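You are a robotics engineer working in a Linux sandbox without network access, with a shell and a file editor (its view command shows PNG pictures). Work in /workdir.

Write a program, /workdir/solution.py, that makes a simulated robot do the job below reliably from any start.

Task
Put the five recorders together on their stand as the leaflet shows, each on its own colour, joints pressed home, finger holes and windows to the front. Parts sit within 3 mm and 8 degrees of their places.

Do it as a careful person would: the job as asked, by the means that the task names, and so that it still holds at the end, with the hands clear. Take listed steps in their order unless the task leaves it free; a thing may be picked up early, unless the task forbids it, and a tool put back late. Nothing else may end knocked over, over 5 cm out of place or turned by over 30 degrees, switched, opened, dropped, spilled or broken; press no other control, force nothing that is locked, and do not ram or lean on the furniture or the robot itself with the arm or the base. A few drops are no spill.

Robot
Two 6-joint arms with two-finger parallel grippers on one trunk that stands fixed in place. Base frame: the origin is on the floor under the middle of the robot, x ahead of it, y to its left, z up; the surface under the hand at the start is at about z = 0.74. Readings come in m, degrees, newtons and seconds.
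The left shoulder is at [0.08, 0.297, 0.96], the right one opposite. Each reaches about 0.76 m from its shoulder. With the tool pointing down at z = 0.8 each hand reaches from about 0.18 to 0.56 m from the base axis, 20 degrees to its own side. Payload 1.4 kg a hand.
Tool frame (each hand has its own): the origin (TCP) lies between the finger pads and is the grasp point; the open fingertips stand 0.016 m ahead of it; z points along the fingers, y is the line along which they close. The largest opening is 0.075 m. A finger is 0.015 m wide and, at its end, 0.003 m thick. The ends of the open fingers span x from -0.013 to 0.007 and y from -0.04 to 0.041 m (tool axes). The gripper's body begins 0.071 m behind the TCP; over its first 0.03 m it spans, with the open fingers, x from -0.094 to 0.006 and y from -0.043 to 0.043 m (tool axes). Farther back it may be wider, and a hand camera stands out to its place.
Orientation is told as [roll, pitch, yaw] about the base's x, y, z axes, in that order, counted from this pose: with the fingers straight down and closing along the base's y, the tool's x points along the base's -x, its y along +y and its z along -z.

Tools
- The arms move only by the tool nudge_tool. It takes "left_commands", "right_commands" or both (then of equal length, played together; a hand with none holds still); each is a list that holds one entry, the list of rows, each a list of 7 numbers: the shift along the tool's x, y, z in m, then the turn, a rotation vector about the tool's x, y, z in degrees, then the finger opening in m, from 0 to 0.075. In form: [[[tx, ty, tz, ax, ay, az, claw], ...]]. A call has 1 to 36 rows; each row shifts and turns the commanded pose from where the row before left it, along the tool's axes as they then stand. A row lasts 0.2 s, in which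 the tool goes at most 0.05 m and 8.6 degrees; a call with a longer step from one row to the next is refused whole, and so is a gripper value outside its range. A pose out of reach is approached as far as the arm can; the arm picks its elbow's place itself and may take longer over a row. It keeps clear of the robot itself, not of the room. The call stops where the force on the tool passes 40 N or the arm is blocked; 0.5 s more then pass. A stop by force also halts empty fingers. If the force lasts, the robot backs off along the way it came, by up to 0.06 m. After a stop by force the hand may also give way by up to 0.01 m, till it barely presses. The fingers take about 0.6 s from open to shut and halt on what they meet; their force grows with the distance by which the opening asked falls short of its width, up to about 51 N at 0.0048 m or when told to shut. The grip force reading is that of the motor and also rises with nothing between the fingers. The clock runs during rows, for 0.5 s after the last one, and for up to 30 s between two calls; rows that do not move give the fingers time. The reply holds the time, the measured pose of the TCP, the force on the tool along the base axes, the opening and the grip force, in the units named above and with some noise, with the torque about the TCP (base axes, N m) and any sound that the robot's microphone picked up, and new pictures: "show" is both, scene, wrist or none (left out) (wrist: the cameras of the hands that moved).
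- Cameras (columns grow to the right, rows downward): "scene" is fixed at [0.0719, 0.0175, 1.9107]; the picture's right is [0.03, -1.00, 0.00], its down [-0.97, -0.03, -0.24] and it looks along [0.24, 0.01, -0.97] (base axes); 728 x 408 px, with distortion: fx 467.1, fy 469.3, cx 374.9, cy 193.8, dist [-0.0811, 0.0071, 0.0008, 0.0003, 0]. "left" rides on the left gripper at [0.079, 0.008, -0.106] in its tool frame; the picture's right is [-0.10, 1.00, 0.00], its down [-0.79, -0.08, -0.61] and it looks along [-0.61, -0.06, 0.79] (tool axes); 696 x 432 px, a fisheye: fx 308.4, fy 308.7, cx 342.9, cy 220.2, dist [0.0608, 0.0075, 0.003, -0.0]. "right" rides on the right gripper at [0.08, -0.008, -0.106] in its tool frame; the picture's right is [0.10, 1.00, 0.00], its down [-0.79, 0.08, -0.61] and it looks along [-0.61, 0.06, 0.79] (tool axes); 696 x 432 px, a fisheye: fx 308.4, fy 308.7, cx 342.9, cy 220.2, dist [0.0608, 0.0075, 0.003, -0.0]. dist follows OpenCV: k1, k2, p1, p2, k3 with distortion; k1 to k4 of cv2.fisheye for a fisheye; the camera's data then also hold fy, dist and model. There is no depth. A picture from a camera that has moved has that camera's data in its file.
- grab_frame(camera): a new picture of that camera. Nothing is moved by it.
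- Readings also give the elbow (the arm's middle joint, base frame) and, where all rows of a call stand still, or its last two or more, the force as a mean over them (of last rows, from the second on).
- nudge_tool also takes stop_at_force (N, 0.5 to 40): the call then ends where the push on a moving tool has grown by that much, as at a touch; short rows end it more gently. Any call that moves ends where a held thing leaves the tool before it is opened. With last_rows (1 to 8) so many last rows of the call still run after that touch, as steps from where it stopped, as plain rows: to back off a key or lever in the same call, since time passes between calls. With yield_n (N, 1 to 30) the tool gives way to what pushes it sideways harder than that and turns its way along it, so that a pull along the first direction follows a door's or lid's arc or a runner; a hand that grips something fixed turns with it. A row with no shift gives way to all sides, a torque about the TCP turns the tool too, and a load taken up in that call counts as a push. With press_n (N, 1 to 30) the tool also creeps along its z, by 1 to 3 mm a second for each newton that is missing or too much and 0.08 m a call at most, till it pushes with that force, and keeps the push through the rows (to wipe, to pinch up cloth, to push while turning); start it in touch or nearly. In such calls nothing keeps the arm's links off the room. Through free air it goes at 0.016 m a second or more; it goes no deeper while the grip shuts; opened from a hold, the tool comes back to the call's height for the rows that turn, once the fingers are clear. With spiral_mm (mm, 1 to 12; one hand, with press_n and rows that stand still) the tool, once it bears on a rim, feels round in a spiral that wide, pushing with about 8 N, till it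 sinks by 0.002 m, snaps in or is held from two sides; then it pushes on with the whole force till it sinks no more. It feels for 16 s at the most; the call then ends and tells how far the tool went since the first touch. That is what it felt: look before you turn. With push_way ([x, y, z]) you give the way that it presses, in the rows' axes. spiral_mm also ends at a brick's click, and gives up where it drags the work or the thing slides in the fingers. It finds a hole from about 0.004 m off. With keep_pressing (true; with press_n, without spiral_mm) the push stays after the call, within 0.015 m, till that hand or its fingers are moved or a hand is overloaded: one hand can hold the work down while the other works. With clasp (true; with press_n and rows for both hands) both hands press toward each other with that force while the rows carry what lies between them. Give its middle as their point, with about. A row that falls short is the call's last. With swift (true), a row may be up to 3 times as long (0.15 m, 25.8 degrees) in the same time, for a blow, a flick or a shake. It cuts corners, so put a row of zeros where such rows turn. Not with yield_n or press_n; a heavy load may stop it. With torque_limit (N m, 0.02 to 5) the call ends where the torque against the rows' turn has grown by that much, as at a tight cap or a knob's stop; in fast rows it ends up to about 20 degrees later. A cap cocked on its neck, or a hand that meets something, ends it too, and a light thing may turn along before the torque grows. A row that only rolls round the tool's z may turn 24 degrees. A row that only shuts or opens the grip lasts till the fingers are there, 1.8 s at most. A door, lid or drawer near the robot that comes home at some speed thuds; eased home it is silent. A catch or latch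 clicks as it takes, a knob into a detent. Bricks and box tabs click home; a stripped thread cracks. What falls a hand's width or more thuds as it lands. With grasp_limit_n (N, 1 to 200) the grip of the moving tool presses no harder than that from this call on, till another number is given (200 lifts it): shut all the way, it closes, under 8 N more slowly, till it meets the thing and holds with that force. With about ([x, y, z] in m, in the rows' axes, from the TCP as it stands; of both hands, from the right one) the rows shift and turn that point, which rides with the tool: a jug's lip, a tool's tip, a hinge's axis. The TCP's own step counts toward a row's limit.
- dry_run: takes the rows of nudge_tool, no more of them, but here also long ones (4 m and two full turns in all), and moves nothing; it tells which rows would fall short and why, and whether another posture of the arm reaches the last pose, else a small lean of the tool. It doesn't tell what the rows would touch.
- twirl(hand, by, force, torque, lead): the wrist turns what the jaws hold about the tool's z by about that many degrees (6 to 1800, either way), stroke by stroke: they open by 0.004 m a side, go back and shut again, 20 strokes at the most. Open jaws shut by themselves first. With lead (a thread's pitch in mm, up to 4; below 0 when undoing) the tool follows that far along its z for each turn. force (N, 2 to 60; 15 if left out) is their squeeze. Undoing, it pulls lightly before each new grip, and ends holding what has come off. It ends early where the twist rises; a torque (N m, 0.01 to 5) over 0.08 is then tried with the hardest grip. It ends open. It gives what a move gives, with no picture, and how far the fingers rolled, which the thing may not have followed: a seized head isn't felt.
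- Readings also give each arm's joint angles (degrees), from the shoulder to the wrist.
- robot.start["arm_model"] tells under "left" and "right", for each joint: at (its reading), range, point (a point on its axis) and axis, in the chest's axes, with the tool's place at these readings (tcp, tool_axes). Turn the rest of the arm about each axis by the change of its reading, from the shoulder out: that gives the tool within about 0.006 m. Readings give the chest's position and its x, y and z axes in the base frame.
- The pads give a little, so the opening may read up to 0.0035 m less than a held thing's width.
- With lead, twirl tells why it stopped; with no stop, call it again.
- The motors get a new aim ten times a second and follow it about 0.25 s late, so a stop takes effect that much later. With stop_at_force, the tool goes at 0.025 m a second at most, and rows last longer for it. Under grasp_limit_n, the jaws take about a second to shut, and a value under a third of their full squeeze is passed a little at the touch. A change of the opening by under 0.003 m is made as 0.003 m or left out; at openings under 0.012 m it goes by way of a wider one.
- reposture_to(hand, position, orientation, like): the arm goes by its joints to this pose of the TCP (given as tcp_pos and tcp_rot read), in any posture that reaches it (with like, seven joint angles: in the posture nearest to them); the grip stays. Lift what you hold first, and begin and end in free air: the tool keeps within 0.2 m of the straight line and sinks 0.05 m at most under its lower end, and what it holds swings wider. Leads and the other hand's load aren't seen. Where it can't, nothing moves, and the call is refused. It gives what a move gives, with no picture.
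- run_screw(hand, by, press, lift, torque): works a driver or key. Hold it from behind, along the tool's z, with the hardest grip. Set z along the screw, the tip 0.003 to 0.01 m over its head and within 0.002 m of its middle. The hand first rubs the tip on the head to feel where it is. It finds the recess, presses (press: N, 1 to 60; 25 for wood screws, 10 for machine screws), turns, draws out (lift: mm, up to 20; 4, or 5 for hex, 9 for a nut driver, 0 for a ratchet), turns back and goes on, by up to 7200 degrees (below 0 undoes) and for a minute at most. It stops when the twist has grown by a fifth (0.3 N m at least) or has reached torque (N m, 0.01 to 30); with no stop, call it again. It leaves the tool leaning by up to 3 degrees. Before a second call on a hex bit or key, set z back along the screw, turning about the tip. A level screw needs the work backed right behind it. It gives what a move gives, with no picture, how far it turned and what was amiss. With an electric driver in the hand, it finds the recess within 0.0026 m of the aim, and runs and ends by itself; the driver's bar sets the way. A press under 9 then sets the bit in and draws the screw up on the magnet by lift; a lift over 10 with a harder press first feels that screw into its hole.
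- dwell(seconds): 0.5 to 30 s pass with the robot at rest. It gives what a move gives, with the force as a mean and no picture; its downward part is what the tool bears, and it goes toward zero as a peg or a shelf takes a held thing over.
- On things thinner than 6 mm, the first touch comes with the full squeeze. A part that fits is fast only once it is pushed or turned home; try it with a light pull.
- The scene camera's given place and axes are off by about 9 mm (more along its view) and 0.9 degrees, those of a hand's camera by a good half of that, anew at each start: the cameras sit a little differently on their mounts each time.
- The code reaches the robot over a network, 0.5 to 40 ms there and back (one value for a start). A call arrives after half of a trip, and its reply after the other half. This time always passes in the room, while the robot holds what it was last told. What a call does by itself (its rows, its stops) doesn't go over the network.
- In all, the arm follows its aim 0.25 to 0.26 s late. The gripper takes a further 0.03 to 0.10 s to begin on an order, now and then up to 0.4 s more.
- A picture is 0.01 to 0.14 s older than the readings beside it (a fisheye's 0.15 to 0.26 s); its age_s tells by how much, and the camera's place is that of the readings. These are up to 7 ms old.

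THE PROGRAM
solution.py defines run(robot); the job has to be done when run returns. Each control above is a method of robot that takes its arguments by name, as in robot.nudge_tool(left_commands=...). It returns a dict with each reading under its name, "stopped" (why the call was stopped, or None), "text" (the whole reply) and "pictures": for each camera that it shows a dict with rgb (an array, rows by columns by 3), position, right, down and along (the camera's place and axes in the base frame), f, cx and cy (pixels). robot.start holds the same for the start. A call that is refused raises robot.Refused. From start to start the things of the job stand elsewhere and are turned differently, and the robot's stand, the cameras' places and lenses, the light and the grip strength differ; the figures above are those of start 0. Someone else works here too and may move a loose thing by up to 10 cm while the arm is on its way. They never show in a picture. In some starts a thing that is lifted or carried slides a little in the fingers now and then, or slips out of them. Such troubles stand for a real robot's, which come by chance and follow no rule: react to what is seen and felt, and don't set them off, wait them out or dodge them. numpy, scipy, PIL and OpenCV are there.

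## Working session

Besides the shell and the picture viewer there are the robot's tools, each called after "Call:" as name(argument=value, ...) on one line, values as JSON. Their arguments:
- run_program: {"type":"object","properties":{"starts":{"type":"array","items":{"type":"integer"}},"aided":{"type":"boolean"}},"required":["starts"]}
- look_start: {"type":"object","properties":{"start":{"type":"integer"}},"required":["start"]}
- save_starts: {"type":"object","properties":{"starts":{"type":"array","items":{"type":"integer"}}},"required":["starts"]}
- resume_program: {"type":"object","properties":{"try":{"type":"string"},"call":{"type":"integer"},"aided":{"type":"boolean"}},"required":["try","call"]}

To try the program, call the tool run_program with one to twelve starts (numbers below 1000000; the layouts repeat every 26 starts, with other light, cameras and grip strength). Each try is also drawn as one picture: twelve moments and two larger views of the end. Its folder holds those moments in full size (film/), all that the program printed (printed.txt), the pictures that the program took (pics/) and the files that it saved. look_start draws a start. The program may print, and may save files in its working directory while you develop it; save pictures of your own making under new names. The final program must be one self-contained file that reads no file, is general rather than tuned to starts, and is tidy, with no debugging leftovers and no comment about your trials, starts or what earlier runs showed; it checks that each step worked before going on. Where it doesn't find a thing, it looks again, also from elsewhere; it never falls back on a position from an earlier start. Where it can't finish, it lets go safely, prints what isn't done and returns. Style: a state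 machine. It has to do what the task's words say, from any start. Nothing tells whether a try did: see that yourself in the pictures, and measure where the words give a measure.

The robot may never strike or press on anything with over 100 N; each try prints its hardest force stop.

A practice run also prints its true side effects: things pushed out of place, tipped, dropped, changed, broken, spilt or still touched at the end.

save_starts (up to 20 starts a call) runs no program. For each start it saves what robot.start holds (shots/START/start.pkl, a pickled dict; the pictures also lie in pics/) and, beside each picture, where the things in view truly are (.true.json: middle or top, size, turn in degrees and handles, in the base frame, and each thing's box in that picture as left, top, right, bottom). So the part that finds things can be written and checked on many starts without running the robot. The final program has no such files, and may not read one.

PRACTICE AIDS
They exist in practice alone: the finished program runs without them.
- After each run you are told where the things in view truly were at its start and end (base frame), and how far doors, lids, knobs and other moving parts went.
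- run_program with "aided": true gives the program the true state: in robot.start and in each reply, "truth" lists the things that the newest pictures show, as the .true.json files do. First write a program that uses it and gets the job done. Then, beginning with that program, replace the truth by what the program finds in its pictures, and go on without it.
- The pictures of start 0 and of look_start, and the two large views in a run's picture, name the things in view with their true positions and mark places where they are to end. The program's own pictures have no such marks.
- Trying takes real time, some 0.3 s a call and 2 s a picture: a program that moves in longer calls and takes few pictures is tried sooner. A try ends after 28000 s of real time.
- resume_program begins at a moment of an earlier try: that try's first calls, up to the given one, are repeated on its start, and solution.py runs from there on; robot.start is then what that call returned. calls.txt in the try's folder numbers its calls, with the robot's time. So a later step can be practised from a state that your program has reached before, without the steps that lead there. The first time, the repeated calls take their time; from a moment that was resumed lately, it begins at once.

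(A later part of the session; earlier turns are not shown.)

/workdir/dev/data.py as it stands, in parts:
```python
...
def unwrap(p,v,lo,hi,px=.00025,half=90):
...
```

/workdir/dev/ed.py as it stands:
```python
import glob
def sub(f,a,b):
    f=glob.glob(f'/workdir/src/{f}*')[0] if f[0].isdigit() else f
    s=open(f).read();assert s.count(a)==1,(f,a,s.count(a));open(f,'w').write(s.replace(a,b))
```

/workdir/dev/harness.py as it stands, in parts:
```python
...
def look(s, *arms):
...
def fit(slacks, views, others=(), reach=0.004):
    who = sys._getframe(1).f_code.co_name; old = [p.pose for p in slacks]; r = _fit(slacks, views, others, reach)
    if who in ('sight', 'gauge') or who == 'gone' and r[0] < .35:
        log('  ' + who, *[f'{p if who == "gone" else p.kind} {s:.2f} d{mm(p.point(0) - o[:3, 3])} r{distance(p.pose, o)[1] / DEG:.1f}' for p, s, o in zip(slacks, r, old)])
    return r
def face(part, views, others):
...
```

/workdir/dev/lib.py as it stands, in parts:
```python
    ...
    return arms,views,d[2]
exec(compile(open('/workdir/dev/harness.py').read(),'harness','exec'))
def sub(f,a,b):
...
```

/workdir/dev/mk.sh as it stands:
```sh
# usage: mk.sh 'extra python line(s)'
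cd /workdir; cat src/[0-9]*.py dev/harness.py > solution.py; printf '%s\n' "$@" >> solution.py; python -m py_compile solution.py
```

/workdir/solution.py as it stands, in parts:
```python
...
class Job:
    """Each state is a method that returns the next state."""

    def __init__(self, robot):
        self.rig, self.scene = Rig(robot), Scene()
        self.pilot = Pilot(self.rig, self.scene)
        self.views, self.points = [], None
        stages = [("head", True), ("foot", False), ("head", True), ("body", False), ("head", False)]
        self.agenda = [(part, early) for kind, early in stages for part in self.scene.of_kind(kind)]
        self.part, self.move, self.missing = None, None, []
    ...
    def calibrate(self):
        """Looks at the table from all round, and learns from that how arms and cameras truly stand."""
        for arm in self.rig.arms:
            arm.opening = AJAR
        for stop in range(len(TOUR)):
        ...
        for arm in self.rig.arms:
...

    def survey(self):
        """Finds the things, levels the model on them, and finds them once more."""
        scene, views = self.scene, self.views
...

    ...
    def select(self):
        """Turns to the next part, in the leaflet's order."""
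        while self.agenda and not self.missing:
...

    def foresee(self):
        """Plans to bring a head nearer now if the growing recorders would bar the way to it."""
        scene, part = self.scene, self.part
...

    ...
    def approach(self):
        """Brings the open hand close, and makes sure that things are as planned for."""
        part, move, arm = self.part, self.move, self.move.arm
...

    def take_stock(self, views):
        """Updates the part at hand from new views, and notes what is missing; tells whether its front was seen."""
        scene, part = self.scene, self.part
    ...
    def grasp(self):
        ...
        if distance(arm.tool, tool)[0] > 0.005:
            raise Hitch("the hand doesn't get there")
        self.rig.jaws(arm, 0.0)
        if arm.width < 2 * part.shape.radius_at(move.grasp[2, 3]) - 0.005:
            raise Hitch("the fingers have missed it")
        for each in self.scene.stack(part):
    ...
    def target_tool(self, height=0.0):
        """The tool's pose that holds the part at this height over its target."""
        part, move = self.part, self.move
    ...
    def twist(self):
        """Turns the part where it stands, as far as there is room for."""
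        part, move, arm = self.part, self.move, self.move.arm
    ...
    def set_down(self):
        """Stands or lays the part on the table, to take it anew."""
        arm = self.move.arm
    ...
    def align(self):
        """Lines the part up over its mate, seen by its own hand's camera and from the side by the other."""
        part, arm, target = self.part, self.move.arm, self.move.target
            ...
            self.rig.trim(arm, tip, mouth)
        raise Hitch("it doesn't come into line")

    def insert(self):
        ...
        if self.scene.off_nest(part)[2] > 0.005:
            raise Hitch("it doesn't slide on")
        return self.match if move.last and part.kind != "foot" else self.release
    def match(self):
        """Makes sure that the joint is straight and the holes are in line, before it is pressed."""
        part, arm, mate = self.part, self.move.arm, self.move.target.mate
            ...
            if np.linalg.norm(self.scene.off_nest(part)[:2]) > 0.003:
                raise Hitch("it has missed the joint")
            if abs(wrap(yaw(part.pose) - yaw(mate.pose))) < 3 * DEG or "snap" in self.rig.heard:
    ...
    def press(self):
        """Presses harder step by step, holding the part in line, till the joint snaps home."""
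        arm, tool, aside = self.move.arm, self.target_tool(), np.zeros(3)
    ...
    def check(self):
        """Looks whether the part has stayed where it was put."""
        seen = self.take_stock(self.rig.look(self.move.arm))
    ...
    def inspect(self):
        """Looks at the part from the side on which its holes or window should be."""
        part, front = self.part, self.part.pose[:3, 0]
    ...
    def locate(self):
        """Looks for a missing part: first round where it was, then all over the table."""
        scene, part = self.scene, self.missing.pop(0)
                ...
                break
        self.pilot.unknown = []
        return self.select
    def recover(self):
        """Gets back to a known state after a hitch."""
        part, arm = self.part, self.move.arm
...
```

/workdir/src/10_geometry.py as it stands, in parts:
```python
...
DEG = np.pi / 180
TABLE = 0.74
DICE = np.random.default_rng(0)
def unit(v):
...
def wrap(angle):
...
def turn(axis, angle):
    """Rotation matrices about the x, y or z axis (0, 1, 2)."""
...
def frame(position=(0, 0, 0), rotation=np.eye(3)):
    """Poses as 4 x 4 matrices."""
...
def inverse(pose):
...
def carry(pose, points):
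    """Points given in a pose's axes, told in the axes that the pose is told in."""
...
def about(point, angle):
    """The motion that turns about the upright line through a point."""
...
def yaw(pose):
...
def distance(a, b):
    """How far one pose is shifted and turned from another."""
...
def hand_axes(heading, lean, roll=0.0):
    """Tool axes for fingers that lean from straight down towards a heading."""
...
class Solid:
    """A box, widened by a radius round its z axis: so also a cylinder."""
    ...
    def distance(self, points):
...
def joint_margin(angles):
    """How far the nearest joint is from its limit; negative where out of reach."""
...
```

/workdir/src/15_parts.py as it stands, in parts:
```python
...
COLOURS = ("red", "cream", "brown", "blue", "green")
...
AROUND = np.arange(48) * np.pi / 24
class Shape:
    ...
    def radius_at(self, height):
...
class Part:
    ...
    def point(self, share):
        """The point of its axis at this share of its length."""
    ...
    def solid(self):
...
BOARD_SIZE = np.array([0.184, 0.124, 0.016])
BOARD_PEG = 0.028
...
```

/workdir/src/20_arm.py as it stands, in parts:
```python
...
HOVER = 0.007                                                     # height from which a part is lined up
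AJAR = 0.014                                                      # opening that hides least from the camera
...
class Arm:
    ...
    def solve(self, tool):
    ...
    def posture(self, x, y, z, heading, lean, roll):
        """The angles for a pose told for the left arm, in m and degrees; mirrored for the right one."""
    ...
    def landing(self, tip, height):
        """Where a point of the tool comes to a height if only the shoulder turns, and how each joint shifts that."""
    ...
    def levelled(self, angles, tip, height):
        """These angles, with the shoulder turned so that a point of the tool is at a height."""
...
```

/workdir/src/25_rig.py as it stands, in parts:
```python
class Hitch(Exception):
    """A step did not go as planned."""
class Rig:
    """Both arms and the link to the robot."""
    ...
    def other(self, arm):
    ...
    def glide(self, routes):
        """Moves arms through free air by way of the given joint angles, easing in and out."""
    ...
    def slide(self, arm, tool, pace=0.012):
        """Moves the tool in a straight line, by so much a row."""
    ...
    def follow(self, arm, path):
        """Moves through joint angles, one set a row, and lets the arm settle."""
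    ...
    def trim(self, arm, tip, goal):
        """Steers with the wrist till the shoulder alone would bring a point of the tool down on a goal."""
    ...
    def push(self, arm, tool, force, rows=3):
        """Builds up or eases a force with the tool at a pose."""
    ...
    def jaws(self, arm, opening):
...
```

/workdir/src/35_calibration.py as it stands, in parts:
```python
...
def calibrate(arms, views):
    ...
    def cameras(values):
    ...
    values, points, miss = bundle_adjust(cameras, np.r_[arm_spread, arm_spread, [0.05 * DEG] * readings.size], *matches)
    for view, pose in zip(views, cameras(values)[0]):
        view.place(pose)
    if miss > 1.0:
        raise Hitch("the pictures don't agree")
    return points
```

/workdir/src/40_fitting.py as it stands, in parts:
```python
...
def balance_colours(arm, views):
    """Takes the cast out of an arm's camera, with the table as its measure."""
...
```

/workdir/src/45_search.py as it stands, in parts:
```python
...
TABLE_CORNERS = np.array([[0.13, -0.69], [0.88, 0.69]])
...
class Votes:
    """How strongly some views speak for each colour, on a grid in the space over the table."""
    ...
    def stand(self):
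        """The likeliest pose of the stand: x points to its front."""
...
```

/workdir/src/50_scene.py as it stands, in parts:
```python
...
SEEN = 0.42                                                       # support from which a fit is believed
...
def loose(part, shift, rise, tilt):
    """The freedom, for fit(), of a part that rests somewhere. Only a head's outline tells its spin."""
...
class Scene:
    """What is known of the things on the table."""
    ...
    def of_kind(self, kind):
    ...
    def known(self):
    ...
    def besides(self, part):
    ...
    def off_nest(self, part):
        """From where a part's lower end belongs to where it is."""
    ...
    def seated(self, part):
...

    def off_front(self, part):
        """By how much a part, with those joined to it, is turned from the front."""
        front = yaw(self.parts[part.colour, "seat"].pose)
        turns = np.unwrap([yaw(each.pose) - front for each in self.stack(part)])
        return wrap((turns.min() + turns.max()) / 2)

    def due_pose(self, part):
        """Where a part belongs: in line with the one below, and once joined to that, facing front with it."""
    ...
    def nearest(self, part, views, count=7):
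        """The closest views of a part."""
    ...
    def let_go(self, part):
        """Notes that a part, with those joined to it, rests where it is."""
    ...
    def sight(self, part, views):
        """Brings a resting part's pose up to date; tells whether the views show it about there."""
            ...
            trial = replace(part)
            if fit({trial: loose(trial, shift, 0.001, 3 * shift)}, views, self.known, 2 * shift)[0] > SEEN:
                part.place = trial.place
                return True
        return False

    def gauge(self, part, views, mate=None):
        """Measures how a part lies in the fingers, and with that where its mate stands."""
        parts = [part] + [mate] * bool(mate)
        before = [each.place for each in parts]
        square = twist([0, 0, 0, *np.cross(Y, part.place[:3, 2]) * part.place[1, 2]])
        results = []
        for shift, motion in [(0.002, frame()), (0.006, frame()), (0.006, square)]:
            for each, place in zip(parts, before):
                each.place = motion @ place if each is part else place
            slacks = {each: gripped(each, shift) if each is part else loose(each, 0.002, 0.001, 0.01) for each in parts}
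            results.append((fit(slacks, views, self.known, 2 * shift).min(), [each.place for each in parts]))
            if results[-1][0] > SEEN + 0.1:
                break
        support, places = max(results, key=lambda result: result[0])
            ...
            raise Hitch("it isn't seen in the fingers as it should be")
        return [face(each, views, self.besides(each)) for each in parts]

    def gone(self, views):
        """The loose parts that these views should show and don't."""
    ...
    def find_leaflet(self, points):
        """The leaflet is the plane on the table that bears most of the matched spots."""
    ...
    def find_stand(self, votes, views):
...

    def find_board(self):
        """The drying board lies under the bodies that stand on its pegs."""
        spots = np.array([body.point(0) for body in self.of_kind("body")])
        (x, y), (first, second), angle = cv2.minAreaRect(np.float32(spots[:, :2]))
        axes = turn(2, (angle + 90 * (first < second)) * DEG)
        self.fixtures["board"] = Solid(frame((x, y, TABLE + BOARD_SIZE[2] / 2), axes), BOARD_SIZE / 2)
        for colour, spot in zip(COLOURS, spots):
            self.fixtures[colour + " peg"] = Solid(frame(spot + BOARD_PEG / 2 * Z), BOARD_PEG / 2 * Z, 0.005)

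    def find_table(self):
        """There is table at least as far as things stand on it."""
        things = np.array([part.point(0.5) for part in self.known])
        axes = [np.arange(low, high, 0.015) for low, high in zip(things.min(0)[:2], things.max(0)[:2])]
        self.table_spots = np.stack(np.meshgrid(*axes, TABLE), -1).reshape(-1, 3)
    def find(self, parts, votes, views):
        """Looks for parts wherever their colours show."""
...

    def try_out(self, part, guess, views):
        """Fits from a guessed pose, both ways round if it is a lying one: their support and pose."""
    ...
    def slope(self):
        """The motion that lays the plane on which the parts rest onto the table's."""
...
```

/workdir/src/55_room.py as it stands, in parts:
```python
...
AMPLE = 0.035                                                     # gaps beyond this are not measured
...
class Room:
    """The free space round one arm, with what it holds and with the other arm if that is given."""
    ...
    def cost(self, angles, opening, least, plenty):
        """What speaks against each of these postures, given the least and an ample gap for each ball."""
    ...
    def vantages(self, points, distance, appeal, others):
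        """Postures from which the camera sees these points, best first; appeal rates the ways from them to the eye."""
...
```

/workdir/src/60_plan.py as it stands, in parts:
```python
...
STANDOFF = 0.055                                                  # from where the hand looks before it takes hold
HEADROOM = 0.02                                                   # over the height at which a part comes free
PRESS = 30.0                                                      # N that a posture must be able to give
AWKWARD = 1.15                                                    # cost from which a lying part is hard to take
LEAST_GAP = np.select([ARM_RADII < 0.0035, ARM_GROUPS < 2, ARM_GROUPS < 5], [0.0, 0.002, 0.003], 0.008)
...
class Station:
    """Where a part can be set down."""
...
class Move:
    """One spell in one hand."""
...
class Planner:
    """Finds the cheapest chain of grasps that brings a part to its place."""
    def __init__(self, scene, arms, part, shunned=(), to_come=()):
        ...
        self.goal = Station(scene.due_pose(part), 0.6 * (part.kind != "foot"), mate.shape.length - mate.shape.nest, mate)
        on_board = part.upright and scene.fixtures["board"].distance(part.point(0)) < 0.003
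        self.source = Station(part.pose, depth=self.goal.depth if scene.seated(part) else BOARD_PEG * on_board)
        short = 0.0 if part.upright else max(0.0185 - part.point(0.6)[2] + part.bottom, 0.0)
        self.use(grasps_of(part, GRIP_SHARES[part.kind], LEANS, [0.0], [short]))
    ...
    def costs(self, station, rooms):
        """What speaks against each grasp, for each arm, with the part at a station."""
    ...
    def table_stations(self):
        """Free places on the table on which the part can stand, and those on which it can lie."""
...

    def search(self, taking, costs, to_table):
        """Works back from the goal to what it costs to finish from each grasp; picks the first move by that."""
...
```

```bash
cd /workdir && cp -r src dev/src_bak1 && cat > src/80_job.py <<'EOF'


# ------------------------------------------------------------- state machine

# Poses of the left hand: x, y, z, heading, lean, roll.
TOUR = [(0.5, 0.15, 1.05, 20, 30, -10), (0.4, 0.2, 1.0, 50, 30, -30), (0.3, 0.15, 1.0, 30, 10, -10),
        (0.2, 0.15, 1.0, 0, 50, -10), (0.45, 0.15, 1.0, 30, 50, 0), (0.2, 0.15, 1.0, -30, 40, 20),
        (0.2, 0.25, 1.0, -50, 30, 20), (0.25, 0.5, 1.0, 0, 10, -30), (0.25, 0.6, 1.0, 0, 50, 20),
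        (0.25, 0.6, 1.0, -10, 20, 30), (0.55, 0.55, 1.05, -20, 50, 30), (0.45, 0.6, 1.0, -30, 50, 0),
        (0.5, 0.35, 1.0, -60, 50, 30), (0.45, 0.15, 1.0, -80, 20, 10)]
PATIENCE = 20                                                     # plans and hitches spent on one part


class Job:
    """Each state is a method that returns the next state."""

    def __init__(self, robot):
        self.rig, self.scene = Rig(robot), Scene()
        self.pilot = Pilot(self.rig, self.scene)
        self.views, self.points = [], None
        stages = [("head", self.foresee), ("foot", self.plan), ("head", self.foresee), ("body", self.plan),
                  ("head", self.plan), ("head", self.review), ("foot", self.plan), ("body", self.plan),
                  ("head", self.plan)]
        self.agenda = [(self.scene.of_kind(kind), state) for kind, state in stages]
        self.part, self.move, self.missing = None, None, []
        self.effort, self.shunned = Counter(), defaultdict(list)
        self.reached_in = False                                   # whether the fingers are beside a resting part

    def run(self, state):
        while state:
            state = self.step(state)

    def step(self, state):
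        try:
            return state()
        except (Hitch, self.rig.robot.Refused) as hitch:
            print(f"{state.__name__} ({self.part or 'table'}): {hitch}")
            self.effort[self.part] += 1
            if self.part is None:
                return self.calibrate if self.effort[None] < 3 else self.report
            return self.recover if self.effort[self.part] < 2 * PATIENCE else self.report

    def calibrate(self):
        """Looks at the table from all round, and learns from that how arms and cameras truly stand."""
        arms, self.views = self.rig.arms, []
        tour = np.add(TOUR, np.multiply([0, 0, 0.015, 0, -5, 0], self.effort[None]))
        for arm in arms:
            arm.opening = AJAR
        for stop in range(1, len(tour) + 1):
            self.rig.glide({arm: [arm.posture(*tour[(7 + arm.sign * stop) % len(tour)])] for arm in arms})
            self.views += self.rig.look(*arms)
        self.points = calibrate(arms, self.views)
        for arm in arms:
            balance_colours(arm, self.views)
        return self.survey

    def survey(self):
        """Finds the things, levels the model on them, and finds them once more."""
        scene, views = self.scene, self.views
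        for _ in range(2):
            votes = Votes(views)
            scene.find_leaflet(self.points)
            scene.find_stand(votes, views)
            scene.find(scene.pieces, votes, views)
            motion = scene.slope()
            self.points = carry(motion, self.points)
            for arm in self.rig.arms:
                arm.base = motion @ arm.base
            for view in views:
                view.place(motion @ view.pose)
            for part in scene.known:
                part.place = motion @ part.place
        self.missing = [part for part in scene.pieces if part.place is None]
        if len(self.missing) > 3:
            raise Hitch("too few parts are seen")
        scene.find_supports()
        for part in scene.known:
            face(part, scene.nearest(part, views, 10), scene.besides(part))
        self.views = []
        return self.select

    def select(self):
        """Turns to the next part, in the leaflet's order."""
        scene = self.scene
        if self.missing:
            self.part = self.missing[0]
            return self.locate
        for parts, state in self.agenda:
            while parts:
                self.part = part = parts[0]
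                due = state != self.plan or scene.seated(scene.mate(part)) and scene.bare(part) and scene.fault(part)
                if due and self.effort[part] < PATIENCE and part.place is not None:
                    return state
                parts.pop(0)
        return self.finish

    @property
    def queue(self):
        """The parts that are left in the present stage."""
        return next(parts for parts, _ in self.agenda if parts)

    def foresee(self):
        """Plans to bring a head nearer now if the growing recorders would bar the way to it."""
        scene, part = self.scene, self.part
        to_come = [replace(other, place=scene.due_pose(other)).solid for other in scene.pieces if other is not part]
        planner = Planner(scene, self.rig.arms, part, self.shunned[part], to_come)
        move = planner.costs(planner.source, planner.later_rooms).min() > AWKWARD and planner.plan(to_table=True)
        if move and self.effort[part] < PATIENCE / 3:
            self.move = move
            self.effort[part] += 1
            return self.approach
        self.queue.pop(0)
        return self.select

    def plan(self):
        """Chooses the part's next move; a part that can't be taken yet waits for the others of its kind."""
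        part, queue = self.part, self.queue
        self.effort[part] += 1
        planner = Planner(self.scene, self.rig.arms, part, self.shunned[part])
        move = self.effort[part] <= PATIENCE and planner.plan() or part.holder and planner.plan_to_let_go()
        if move:
            self.move = move
            return self.transport if part.holder else self.approach
        self.effort[part] += PATIENCE // 4
        queue.append(queue.pop(0))
        return self.select

    def approach(self):
        """Brings the open hand close, and makes sure that things are as planned for."""
        part, move, arm = self.part, self.move, self.move.arm
        fault = self.scene.fault(part)
        self.pilot.reach(arm, part.pose @ move.grasp @ frame(-STANDOFF * Z), move.opening)
        self.take_stock(self.rig.look(arm))
        shift, turned = distance(move.source.pose @ move.grasp, part.pose @ move.grasp)
        as_planned = shift < 0.006 and turned < (8 if part.faced else 30) * DEG and self.scene.fault(part) == fault
        return self.grasp if as_planned and not self.missing else self.select

    def take_stock(self, views):
        """Updates the part at hand from new views, and notes what is missing; tells whether its front was seen."""
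        scene, part = self.scene, self.part
        found = scene.sight(part, views)
        self.missing = [part] * (not found) + [other for other in scene.gone(views) if other is not part]
        return found and scene.face_stack(part, views)

    def grasp(self):
        part, move, arm = self.part, self.move, self.move.arm
        tool = part.pose @ frame(rotation=turn(2, yaw(inverse(part.pose) @ move.source.pose))) @ move.grasp
        self.reached_in, self.rig.heard = True, ""
        for _ in range(3):
            if distance(arm.tool, tool)[0] > 0.0015:
                self.rig.slide(arm, tool)
        if distance(arm.tool, tool)[0] > 0.005:
            raise Hitch("the hand doesn't get there")
        self.rig.jaws(arm, 0.0)
        if arm.width < 2 * part.shape.radius_at(move.grasp[2, 3]) - 0.005:
            raise Hitch("the fingers have missed it")
        for each in self.scene.stack(part):
            each.place, each.holder = inverse(arm.tool) @ each.place, arm
        return self.twist if part.upright and distance(move.source.pose, move.target.pose)[0] < 0.012 else self.lift

    def target_tool(self, height=0.0):
        """The tool's pose that holds the part at this height over its target."""
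        part, move = self.part, self.move
        pose = move.target.pose @ frame(rotation=turn(2, yaw(move.grasp @ part.place)))
        if move.target.mate:
            due = self.scene.due_pose(part)
            pose = due if move.last else frame(due[:3, 3], pose[:3, :3])
        return frame(height * Z) @ pose @ inverse(part.place)

    def plan_is_stale(self):
        """Whether the part lies in the fingers too differently from what the move was planned for."""
        arm, (shift, turned) = self.move.arm, distance(self.move.grasp, inverse(self.part.place))
        return (shift > 0.008 or turned > (14 if self.part.faced else 35) * DEG
                or joint_margin(arm.solve(self.target_tool()) - arm.offset) < 3 * DEG)

    def is_to_be_pressed(self):
        return self.move.last and self.part.kind != "foot" and not self.part.joined

    def twist(self):
        """Turns the part where it stands, as far as there is room for."""
        part, move, arm = self.part, self.move, self.move.arm
        angle = wrap(yaw(self.target_tool() @ inverse(arm.tool)))
        tools = about(part.point(0), np.linspace(0, angle, int(abs(angle) / (4 * DEG)) + 2)) @ arm.tool
        room = Room(self.scene, arm, self.rig.other(arm), without=self.scene.stack(part))
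        free = [np.isfinite(room.cost(arm.solve(tools @ frame(-back * Z)), move.opening, LEAST_GAP - 0.001, AMPLE))
                for back in (0, STANDOFF)]
        end = max(np.flatnonzero(np.cumprod(free[0]) * free[1]), default=0)
        if end:
            self.rig.follow(arm, arm.solve(np.array([*frame(0.003 * Z) @ tools[:end + 1], frame(-0.001 * Z) @ tools[end]])))
        if end < len(tools) - 1:
            self.shunned[part].append((arm, tools[-1]))
            return self.release
        return self.match if self.is_to_be_pressed() else self.release

    def lift(self):
        arm = self.move.arm
        self.rig.slide(arm, frame((self.move.source.depth + HEADROOM) * Z) @ arm.tool, 0.008)
        self.scene.gauge(self.part, self.rig.look(arm))
        return self.plan if self.plan_is_stale() else self.transport

    def transport(self):
        target, self.reached_in = self.move.target, False
        self.pilot.reach(self.move.arm, self.target_tool(target.depth + HEADROOM), 0.0)
        self.reached_in = True
        return self.align if target.mate else self.set_down

    def set_down(self):
        """Stands or lays the part on the table, to take it anew."""
        part, arm = self.part, self.move.arm
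        if np.isfinite(self.move.cost):
            self.scene.gauge(part, self.rig.look(arm))
            if self.plan_is_stale():
                return self.plan
        self.rig.slide(arm, self.target_tool(HOVER))
        self.rig.follow(arm, [arm.levelled(arm.angles, part.place[:3, 3], part.point(0)[2] - drop)
                              for drop in np.linspace(0, part.bottom - TABLE + 0.002, 4)[1:]])
        return self.release

    def align(self):
        """Lines the part up over its mate, seen by its own hand's camera and from the side by the other."""
        part, arm, target = self.part, self.move.arm, self.move.target
        mate, mouth = target.mate, target.mate.point(1)
        side = unit(np.cross(Z, carry(arm.tool, arm.mount[:3, 3]) - mouth))
        self.pilot.post([self.rig.other(arm)], mouth + np.outer([-0.04, -0.02, 0, 0.01, 0.02, 0.04], Z), 0.18,
                        lambda ways: 2.5 * np.abs(ways @ side) - ways[:, 2] + 1.5 * np.minimum(ways @ mate.pose[:3, 0], 0.6),
                        [part, mate])
        for _ in range(6):
            self.scene.gauge(part, self.rig.look(*self.rig.arms), mate)
            if self.plan_is_stale():
                return self.plan
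            tip, mouth, hover = part.place[:3, 3], mate.point(1), self.target_tool(target.depth + HOVER)
            shift, turned = distance(arm.tool, hover)
            if shift > 0.008 or turned > 2.5 * DEG:
                self.rig.slide(arm, hover)
            elif np.linalg.norm(arm.landing(tip, mouth[2])[0] - mouth) < 0.0008:
                return self.insert
            self.rig.trim(arm, tip, mouth)
        raise Hitch("it doesn't come into line")

    def insert(self):
        part, move, arm = self.part, self.move, self.move.arm
        self.rig.follow(arm, [arm.levelled(arm.angles, part.place[:3, 3], move.target.mate.point(1)[2] - 0.004)])
        self.rig.slide(arm, self.target_tool(-0.0015 if part.kind == "foot" else 0.001), 0.004)
        if self.scene.off_nest(part)[2] > 0.005:
            raise Hitch("it doesn't slide on")
        return self.match if self.is_to_be_pressed() else self.release

    def match(self):
        """Makes sure that the joint is straight and the holes are in line, before it is pressed."""
        part, arm, mate = self.part, self.move.arm, self.move.target.mate
        self.pilot.confront([self.rig.other(arm)], [mate, part])
        for _ in range(4):
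            self.scene.gauge(part, self.rig.look(*self.rig.arms), mate)
            if np.linalg.norm(self.scene.off_nest(part)[:2]) > 0.003 or not self.scene.seated(part):
                raise Hitch("it has missed the joint")
            if not (part.faced and mate.faced):
                break
            if abs(wrap(yaw(part.pose) - yaw(mate.pose))) < 3 * DEG:
                return self.press
            if self.plan_is_stale():
                break
            self.rig.slide(arm, self.target_tool(0.003))
        return self.release

    def press(self):
        """Presses harder step by step, holding the part in line, till the joint snaps home."""
        arm, tool, aside = self.move.arm, self.target_tool(), np.zeros(3)
        for force in np.arange(10, PRESS + 5, 4):
            drift = (arm.tool - tool)[:3, 3]
            if "snap" in self.rig.heard or np.linalg.norm(drift) > 0.012:
                break
            aside -= 200 * drift * [1, 1, 0]
            self.rig.push(arm, tool, aside - force * Z)
        self.rig.push(arm, tool, np.zeros(3), 8)
        if "snap" not in self.rig.heard:
            self.shunned[self.part].append((arm, tool))
        return self.release

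    def release(self):
        part, arm, back_out = self.part, self.move.arm, self.reached_in
        part.joined |= "snap" in self.rig.heard and part.kind != "foot"
        self.scene.let_go(part)
        self.reached_in = False
        self.rig.jaws(arm, self.move.opening)
        if back_out:
            self.rig.slide(arm, arm.tool @ frame(-STANDOFF * Z))
        return self.check

    def check(self):
        """Looks whether the part has stayed where it was put."""
        seen = self.take_stock(self.rig.look(self.move.arm))
        return self.inspect if self.move.last and not seen and not self.missing else self.select

    def inspect(self):
        """Looks at the part from the side on which its holes or window should be."""
        self.pilot.park(*self.rig.arms)
        self.take_stock(self.rig.look(self.pilot.confront(self.rig.arms, self.scene.stack(self.part))))
        return self.select

    def review(self):
        """Goes over the finished recorders once more."""
        self.queue.pop(0)
        return self.inspect if self.scene.seated(self.part) else self.select

    def locate(self):
        """Looks for a missing part: first round where it was, then all over the table."""
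        scene, part = self.scene, self.missing.pop(0)
        middles = [np.array([x, y, TABLE]) for x in (0.62, 0.33) for y in (-0.42, 0.42, 0)]
        haunts, span = [], 1.0
        if part.place is not None:
            middles.insert(0, part.point(0.5) * [1, 1, 0] + TABLE * Z)
            haunts, span = [part.place, scene.due_pose(part)], 0.12
        self.pilot.park(*self.rig.arms)
        scene.fixtures["unknown"] = Solid(frame(middles[0]), (span, span, part.shape.length + BOARD_SIZE[2]))
        try:
            for middle in middles:
                if scene.retrieve(part, haunts, middle, self.pilot.look_round(middle)):
                    break
        finally:
            del scene.fixtures["unknown"]
        return self.select

    def recover(self):
        """Gets back to a known state after a hitch."""
        scene, part, move = self.scene, self.part, self.move
        if move is None or move.part is not part:
            return self.select
        arm = move.arm
        if not part.holder:
            self.shunned[part].append((arm, move.source.pose @ move.grasp))
            return self.release if self.reached_in else self.select
        if arm.width < part.shape.radius or part.joined or "snap" in self.rig.heard:
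            return self.release
        mouth = scene.mate(part).point(1)
        self.shunned[part].append((arm, self.target_tool()))
        if np.linalg.norm((part.point(0) - mouth)[:2]) < 0.02:
            self.rig.slide(arm, frame(max(mouth[2] + HEADROOM - part.bottom, 0) * Z) @ arm.tool, 0.008)
        return self.plan

    def finish(self):
        self.pilot.park(*self.rig.arms)
        return self.report

    def report(self):
        for part in self.scene.pieces:
            if self.scene.fault(part):
                print(f"Not done: the {part} {self.scene.fault(part)}")


def run(robot):
    job = Job(robot)
    job.run(job.calibrate)
EOF
cat > src/70_pilot.py <<'EOF'


# ------------------------------------------------------------ getting around

PARK = (0.25, 0.56, 1.06, 30, 35, 0)


class Pilot:
    """Takes the arms from place to place, clear of everything known."""

    def __init__(self, rig, scene):
        self.rig, self.scene = rig, scene
        self.unknown = []                                         # room in which a missing part may be
        self.last = None                                          # the arm that moved last

    def room(self, arm):
        return Room(self.scene, arm, self.rig.other(arm), to_come=self.unknown)

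    def go(self, arm, angles, opening):
        route = joint_margin(angles - arm.offset) > 2 * DEG and self.room(arm).route(angles, max(opening, arm.width))
        if not route:
            return False
        arm.opening, self.last = opening, arm
        self.rig.glide({arm: route})
        return True

    def park(self, *arms):
        for arm in sorted(arms, key=lambda arm: arm is not self.last):
            if np.abs(arm.angles - arm.posture(*PARK)).max() > 3 * DEG and not self.go(arm, arm.posture(*PARK), AJAR):
                raise Hitch(f"the {arm.side} arm has no free way back")

    def reach(self, arm, tool, opening):
        """Brings a hand to a pose, with the other one out of the way."""
        self.park(self.rig.other(arm))
        if not self.go(arm, arm.solve(tool), opening):
            raise Hitch("there is no free way there")

    def post(self, arms, points, distance, appeal, parts):
        """Brings the camera of one of these arms to where it sees some points of some parts; returns that arm."""
        others = [other for other in self.scene.known if other not in parts]
        found = [each for arm in arms for each in self.room(arm).vantages(np.array(points), distance, appeal, others)]
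        for _, arm, angles in sorted(found, key=lambda each: each[0]):
            if self.go(arm, angles, AJAR):
                return arm
        raise Hitch("there is no place to look from")

    def confront(self, arms, parts):
        """Posts a camera in front of the holes or windows of some parts."""
        points = [carry(part.pose, [part.shape.radius, 0, height + 0.005 * side])
                  for part in parts for height in part.shape.marks[[0, len(part.shape.marks) // 2], 0] for side in (-1, 1)]
        return self.post(arms, points, 0.16, lambda ways: 5 * ways @ parts[0].pose[:3, 0], parts)

    def look_round(self, middle):
        """Views of a stretch of the table from three sides."""
        points, views = middle + 0.03 * Z + 0.1 * turn(2, AROUND[::6])[..., 0], []

        def appeal(ways):
            return 2 * ways[:, 2] - sum(3 * np.maximum(ways @ unit(view.eye - middle), 0) ** 6 for view in views)

        for _ in range(3):
            arm = self.post(self.rig.arms, points, 0.3, appeal, [])
            views += self.rig.look(arm)
            self.park(arm)
        return views
EOF
python - <<'EOF'
import sys;sys.path.insert(0,'dev')
from ed import sub
sub('80','''        scene.fixtures["unknown"] = Solid(frame(middles[0]), (span, span, part.shape.length + BOARD_SIZE[2]))
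''','''        self.pilot.unknown = [Solid(frame(middles[0]), (span, span, part.shape.length + BOARD_SIZE[2]))]
''')
sub('80','''            del scene.fixtures["unknown"]''','''            self.pilot.unknown = []''')
sub('50','''    def off_front(self, part):
        """By how much a part, with those joined to it, is turned from the front."""
        front = yaw(self.parts[part.colour, "seat"].pose)
        turns = np.unwrap([yaw(each.pose) - front for each in self.stack(part)])
        return wrap((turns.min() + turns.max()) / 2)
''','''    def bare(self, part):
        """Whether no other part is seated on this one."""
        return not any(self.mate(other) is part and self.seated(other) for other in self.pieces)

    def turns(self, part):
        """By how much a part and each of those joined to it are turned from the front."""
        front = yaw(self.parts[part.colour, "seat"].pose)
        return np.unwrap([wrap(yaw(each.pose) - front) for each in self.stack(part)])

    def off_front(self, part):
        return (self.turns(part).min() + self.turns(part).max()) / 2

    def fault(self, part):
        """What is still amiss with a part, or None. A recorder is trued up finely once it is whole."""
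        if not self.seated(part):
            return "is not in its place"
        if not part.joined and part.kind != "foot":
            return "is not pressed home"
        askew = np.abs(self.turns(part)).max() > (4 if part.kind == "head" else 10) * DEG
        if not part.faced or askew and abs(self.off_front(part)) > 1.5 * DEG:
            return "does not face the front"
        return None
''')
sub('50','''            if fit({trial: loose(trial, shift, 0.001, 3 * shift)}, views, self.known, 2 * shift)[0] > SEEN:
                part.place = trial.place
                return True
        return False
''','''            if fit({trial: loose(trial, shift, 0.001, 3 * shift)}, views, self.known, 2 * shift)[0] > SEEN:
                for below in self.stack(part)[1:]:
                    below.place = about(below.point(0), yaw(trial.pose) - yaw(part.pose)) @ below.place
                part.place = trial.place
                return True
        return False

    def face_stack(self, part, views):
        """Finds where a part and those joined to it face; tells whether that was seen squarely."""
        stack = self.stack(part)
        before = [each.place for each in stack]
        spins = {each: yaw(inverse(place) @ each.place)
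                 for each, place in zip(stack, before) if face(each, views, self.besides(each))}
        for each, place in zip(stack, before):
            if part.joined and each not in spins:
                each.place, each.faced = place @ frame(rotation=turn(2, np.mean([*spins.values()] or 0))), True
        return bool(spins) and any(unit((view.eye - part.point(0))[:2]) @ part.pose[:2, 0] > 0.7 for view in views)
''')
sub('50','''        return [face(each, views, self.besides(each)) for each in parts]
''','''        for each in parts:
            face(each, views, self.besides(each))
''')
sub('50','''    def find_board(self):
        """The drying board lies under the bodies that stand on its pegs."""
        spots = np.array([body.point(0) for body in self.of_kind("body")])
        (x, y), (first, second), angle = cv2.minAreaRect(np.float32(spots[:, :2]))
        axes = turn(2, (angle + 90 * (first < second)) * DEG)
        self.fixtures["board"] = Solid(frame((x, y, TABLE + BOARD_SIZE[2] / 2), axes), BOARD_SIZE / 2)
        for colour, spot in zip(COLOURS, spots):
            self.fixtures[colour + " peg"] = Solid(frame(spot + BOARD_PEG / 2 * Z), BOARD_PEG / 2 * Z, 0.005)

    def find_table(self):
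        """There is table at least as far as things stand on it."""
        things = np.array([part.point(0.5) for part in self.known])
''','''    def find_supports(self):
        """The drying board's pegs are where bodies stand raised; there is table as far as things are on it."""
        for body in self.of_kind("body"):
            if body in self.known and body.upright and abs(body.point(0)[2] - TABLE - BOARD_SIZE[2]) < 0.008:
                self.fixtures[f"peg of the {body}"] = Solid(frame(body.point(0) + BOARD_PEG / 2 * Z), BOARD_PEG / 2 * Z, 0.005)
        pegs = [solid.pose[:2, 3] for name, solid in self.fixtures.items() if name.startswith("peg")]
        if pegs:
            (x, y), (first, second), angle = cv2.minAreaRect(np.float32(pegs))
            axes = turn(2, (angle + 90 * (first < second)) * DEG)
            self.fixtures["board"] = Solid(frame((x, y, TABLE + BOARD_SIZE[2] / 2), axes), BOARD_SIZE / 2)
        things = np.vstack([self.table_spots] + [part.point(0.5) for part in self.known])
''')
sub('50','''    def try_out(self, part, guess, views):''','''    def retrieve(self, part, haunts, middle, views):
        """Seeks a missing part at some likely poses, then round a spot on the table; tells whether it is found."""
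        for part.place in haunts:
            if self.sight(part, views):
                break
        else:
            part.faced, part.joined, part.doubt = part.kind == "head", False, 0.0
            self.find([part], Votes(views, np.clip(middle[:2] + [[-0.24], [0.24]], *TABLE_CORNERS)), views)
            if part.place is None:
                return False
        self.face_stack(part, views)
        self.find_supports()
        return True

    def try_out(self, part, guess, views):''')
EOF
python - <<'EOF'
import sys;sys.path.insert(0,'/workdir/dev')
from ed import sub
sub('/workdir/dev/harness.py',"if who in ('sight', 'gauge') or","if who in ('sight', 'gauge') or")
EOF
sh dev/mk.sh; free -m
```

```text
               total        used        free      shared  buff/cache   available
Mem:            3984         352        3236          13         622        3631
Swap:              0           0           0
```

```bash
cd /workdir && python - <<'EOF'
import sys;sys.path.insert(0,'dev')
from ed import sub
sub('60','''        on_board = part.upright and scene.fixtures["board"].distance(part.point(0)) < 0.003
        self.source = Station(part.pose, depth=self.goal.depth if scene.seated(part) else BOARD_PEG * on_board)
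''','''        peg = scene.fixtures.get(f"peg of the {part}")
        on_peg = peg is not None and peg.distance(part.point(0)) < 0.005
        self.source = Station(part.pose, depth=self.goal.depth if scene.seated(part) else BOARD_PEG * on_peg)
''')
sub('60','''    def search(self, taking, costs, to_table):''','''    def plan_to_let_go(self):
        """A move that only brings the held part down on the table, as nearly flat or upright as may be."""
        part, arm, opening = self.part, self.part.holder, self.openings[0]
        spots = np.array([station.pose[:3, 3] for station in self.table_stations()[0]])
        axes = hand_axes(*DICE.uniform([-2, 0, -2], [2, 1.5, 2], (500, 3)).T) @ part.place[:3, :3]
        lows = (part.shape.rings @ axes[:, 2].T).min((0, 1))
        poses = frame(spots[:, None] - np.c_[axes[:, :2, 2] * part.shape.length / 2, lows], axes).reshape(-1, 4, 4)
        cost = 10 * np.abs(np.sin(2 * np.arccos(poses[:, 2, 2]))) + 10 * (poses[:, 2, 2] < -0.5)
        for back in (0, STANDOFF):
            angles = arm.solve(poses @ inverse(part.place) @ frame(-back * Z))
            cost += self.rooms[self.arms.index(arm)].cost(angles, opening, LEAST_GAP, AMPLE)
        return Move(part, arm, inverse(part.place), opening, self.source, Station(poses[cost.argmin()]), False, np.inf)

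    def search(self, taking, costs, to_table):''')
sub('35','''    for view, pose in zip(views, cameras(values)[0]):
        view.place(pose)
    if miss > 1.0:
        raise Hitch("the pictures don't agree")
''','''    for view, pose in zip(views, cameras(values * (miss < 1))[0]):
        view.place(pose)
    if not miss < 1:
        raise Hitch("the pictures don't agree")
''')
EOF
sh dev/mk.sh
```

```text
(no output)
```

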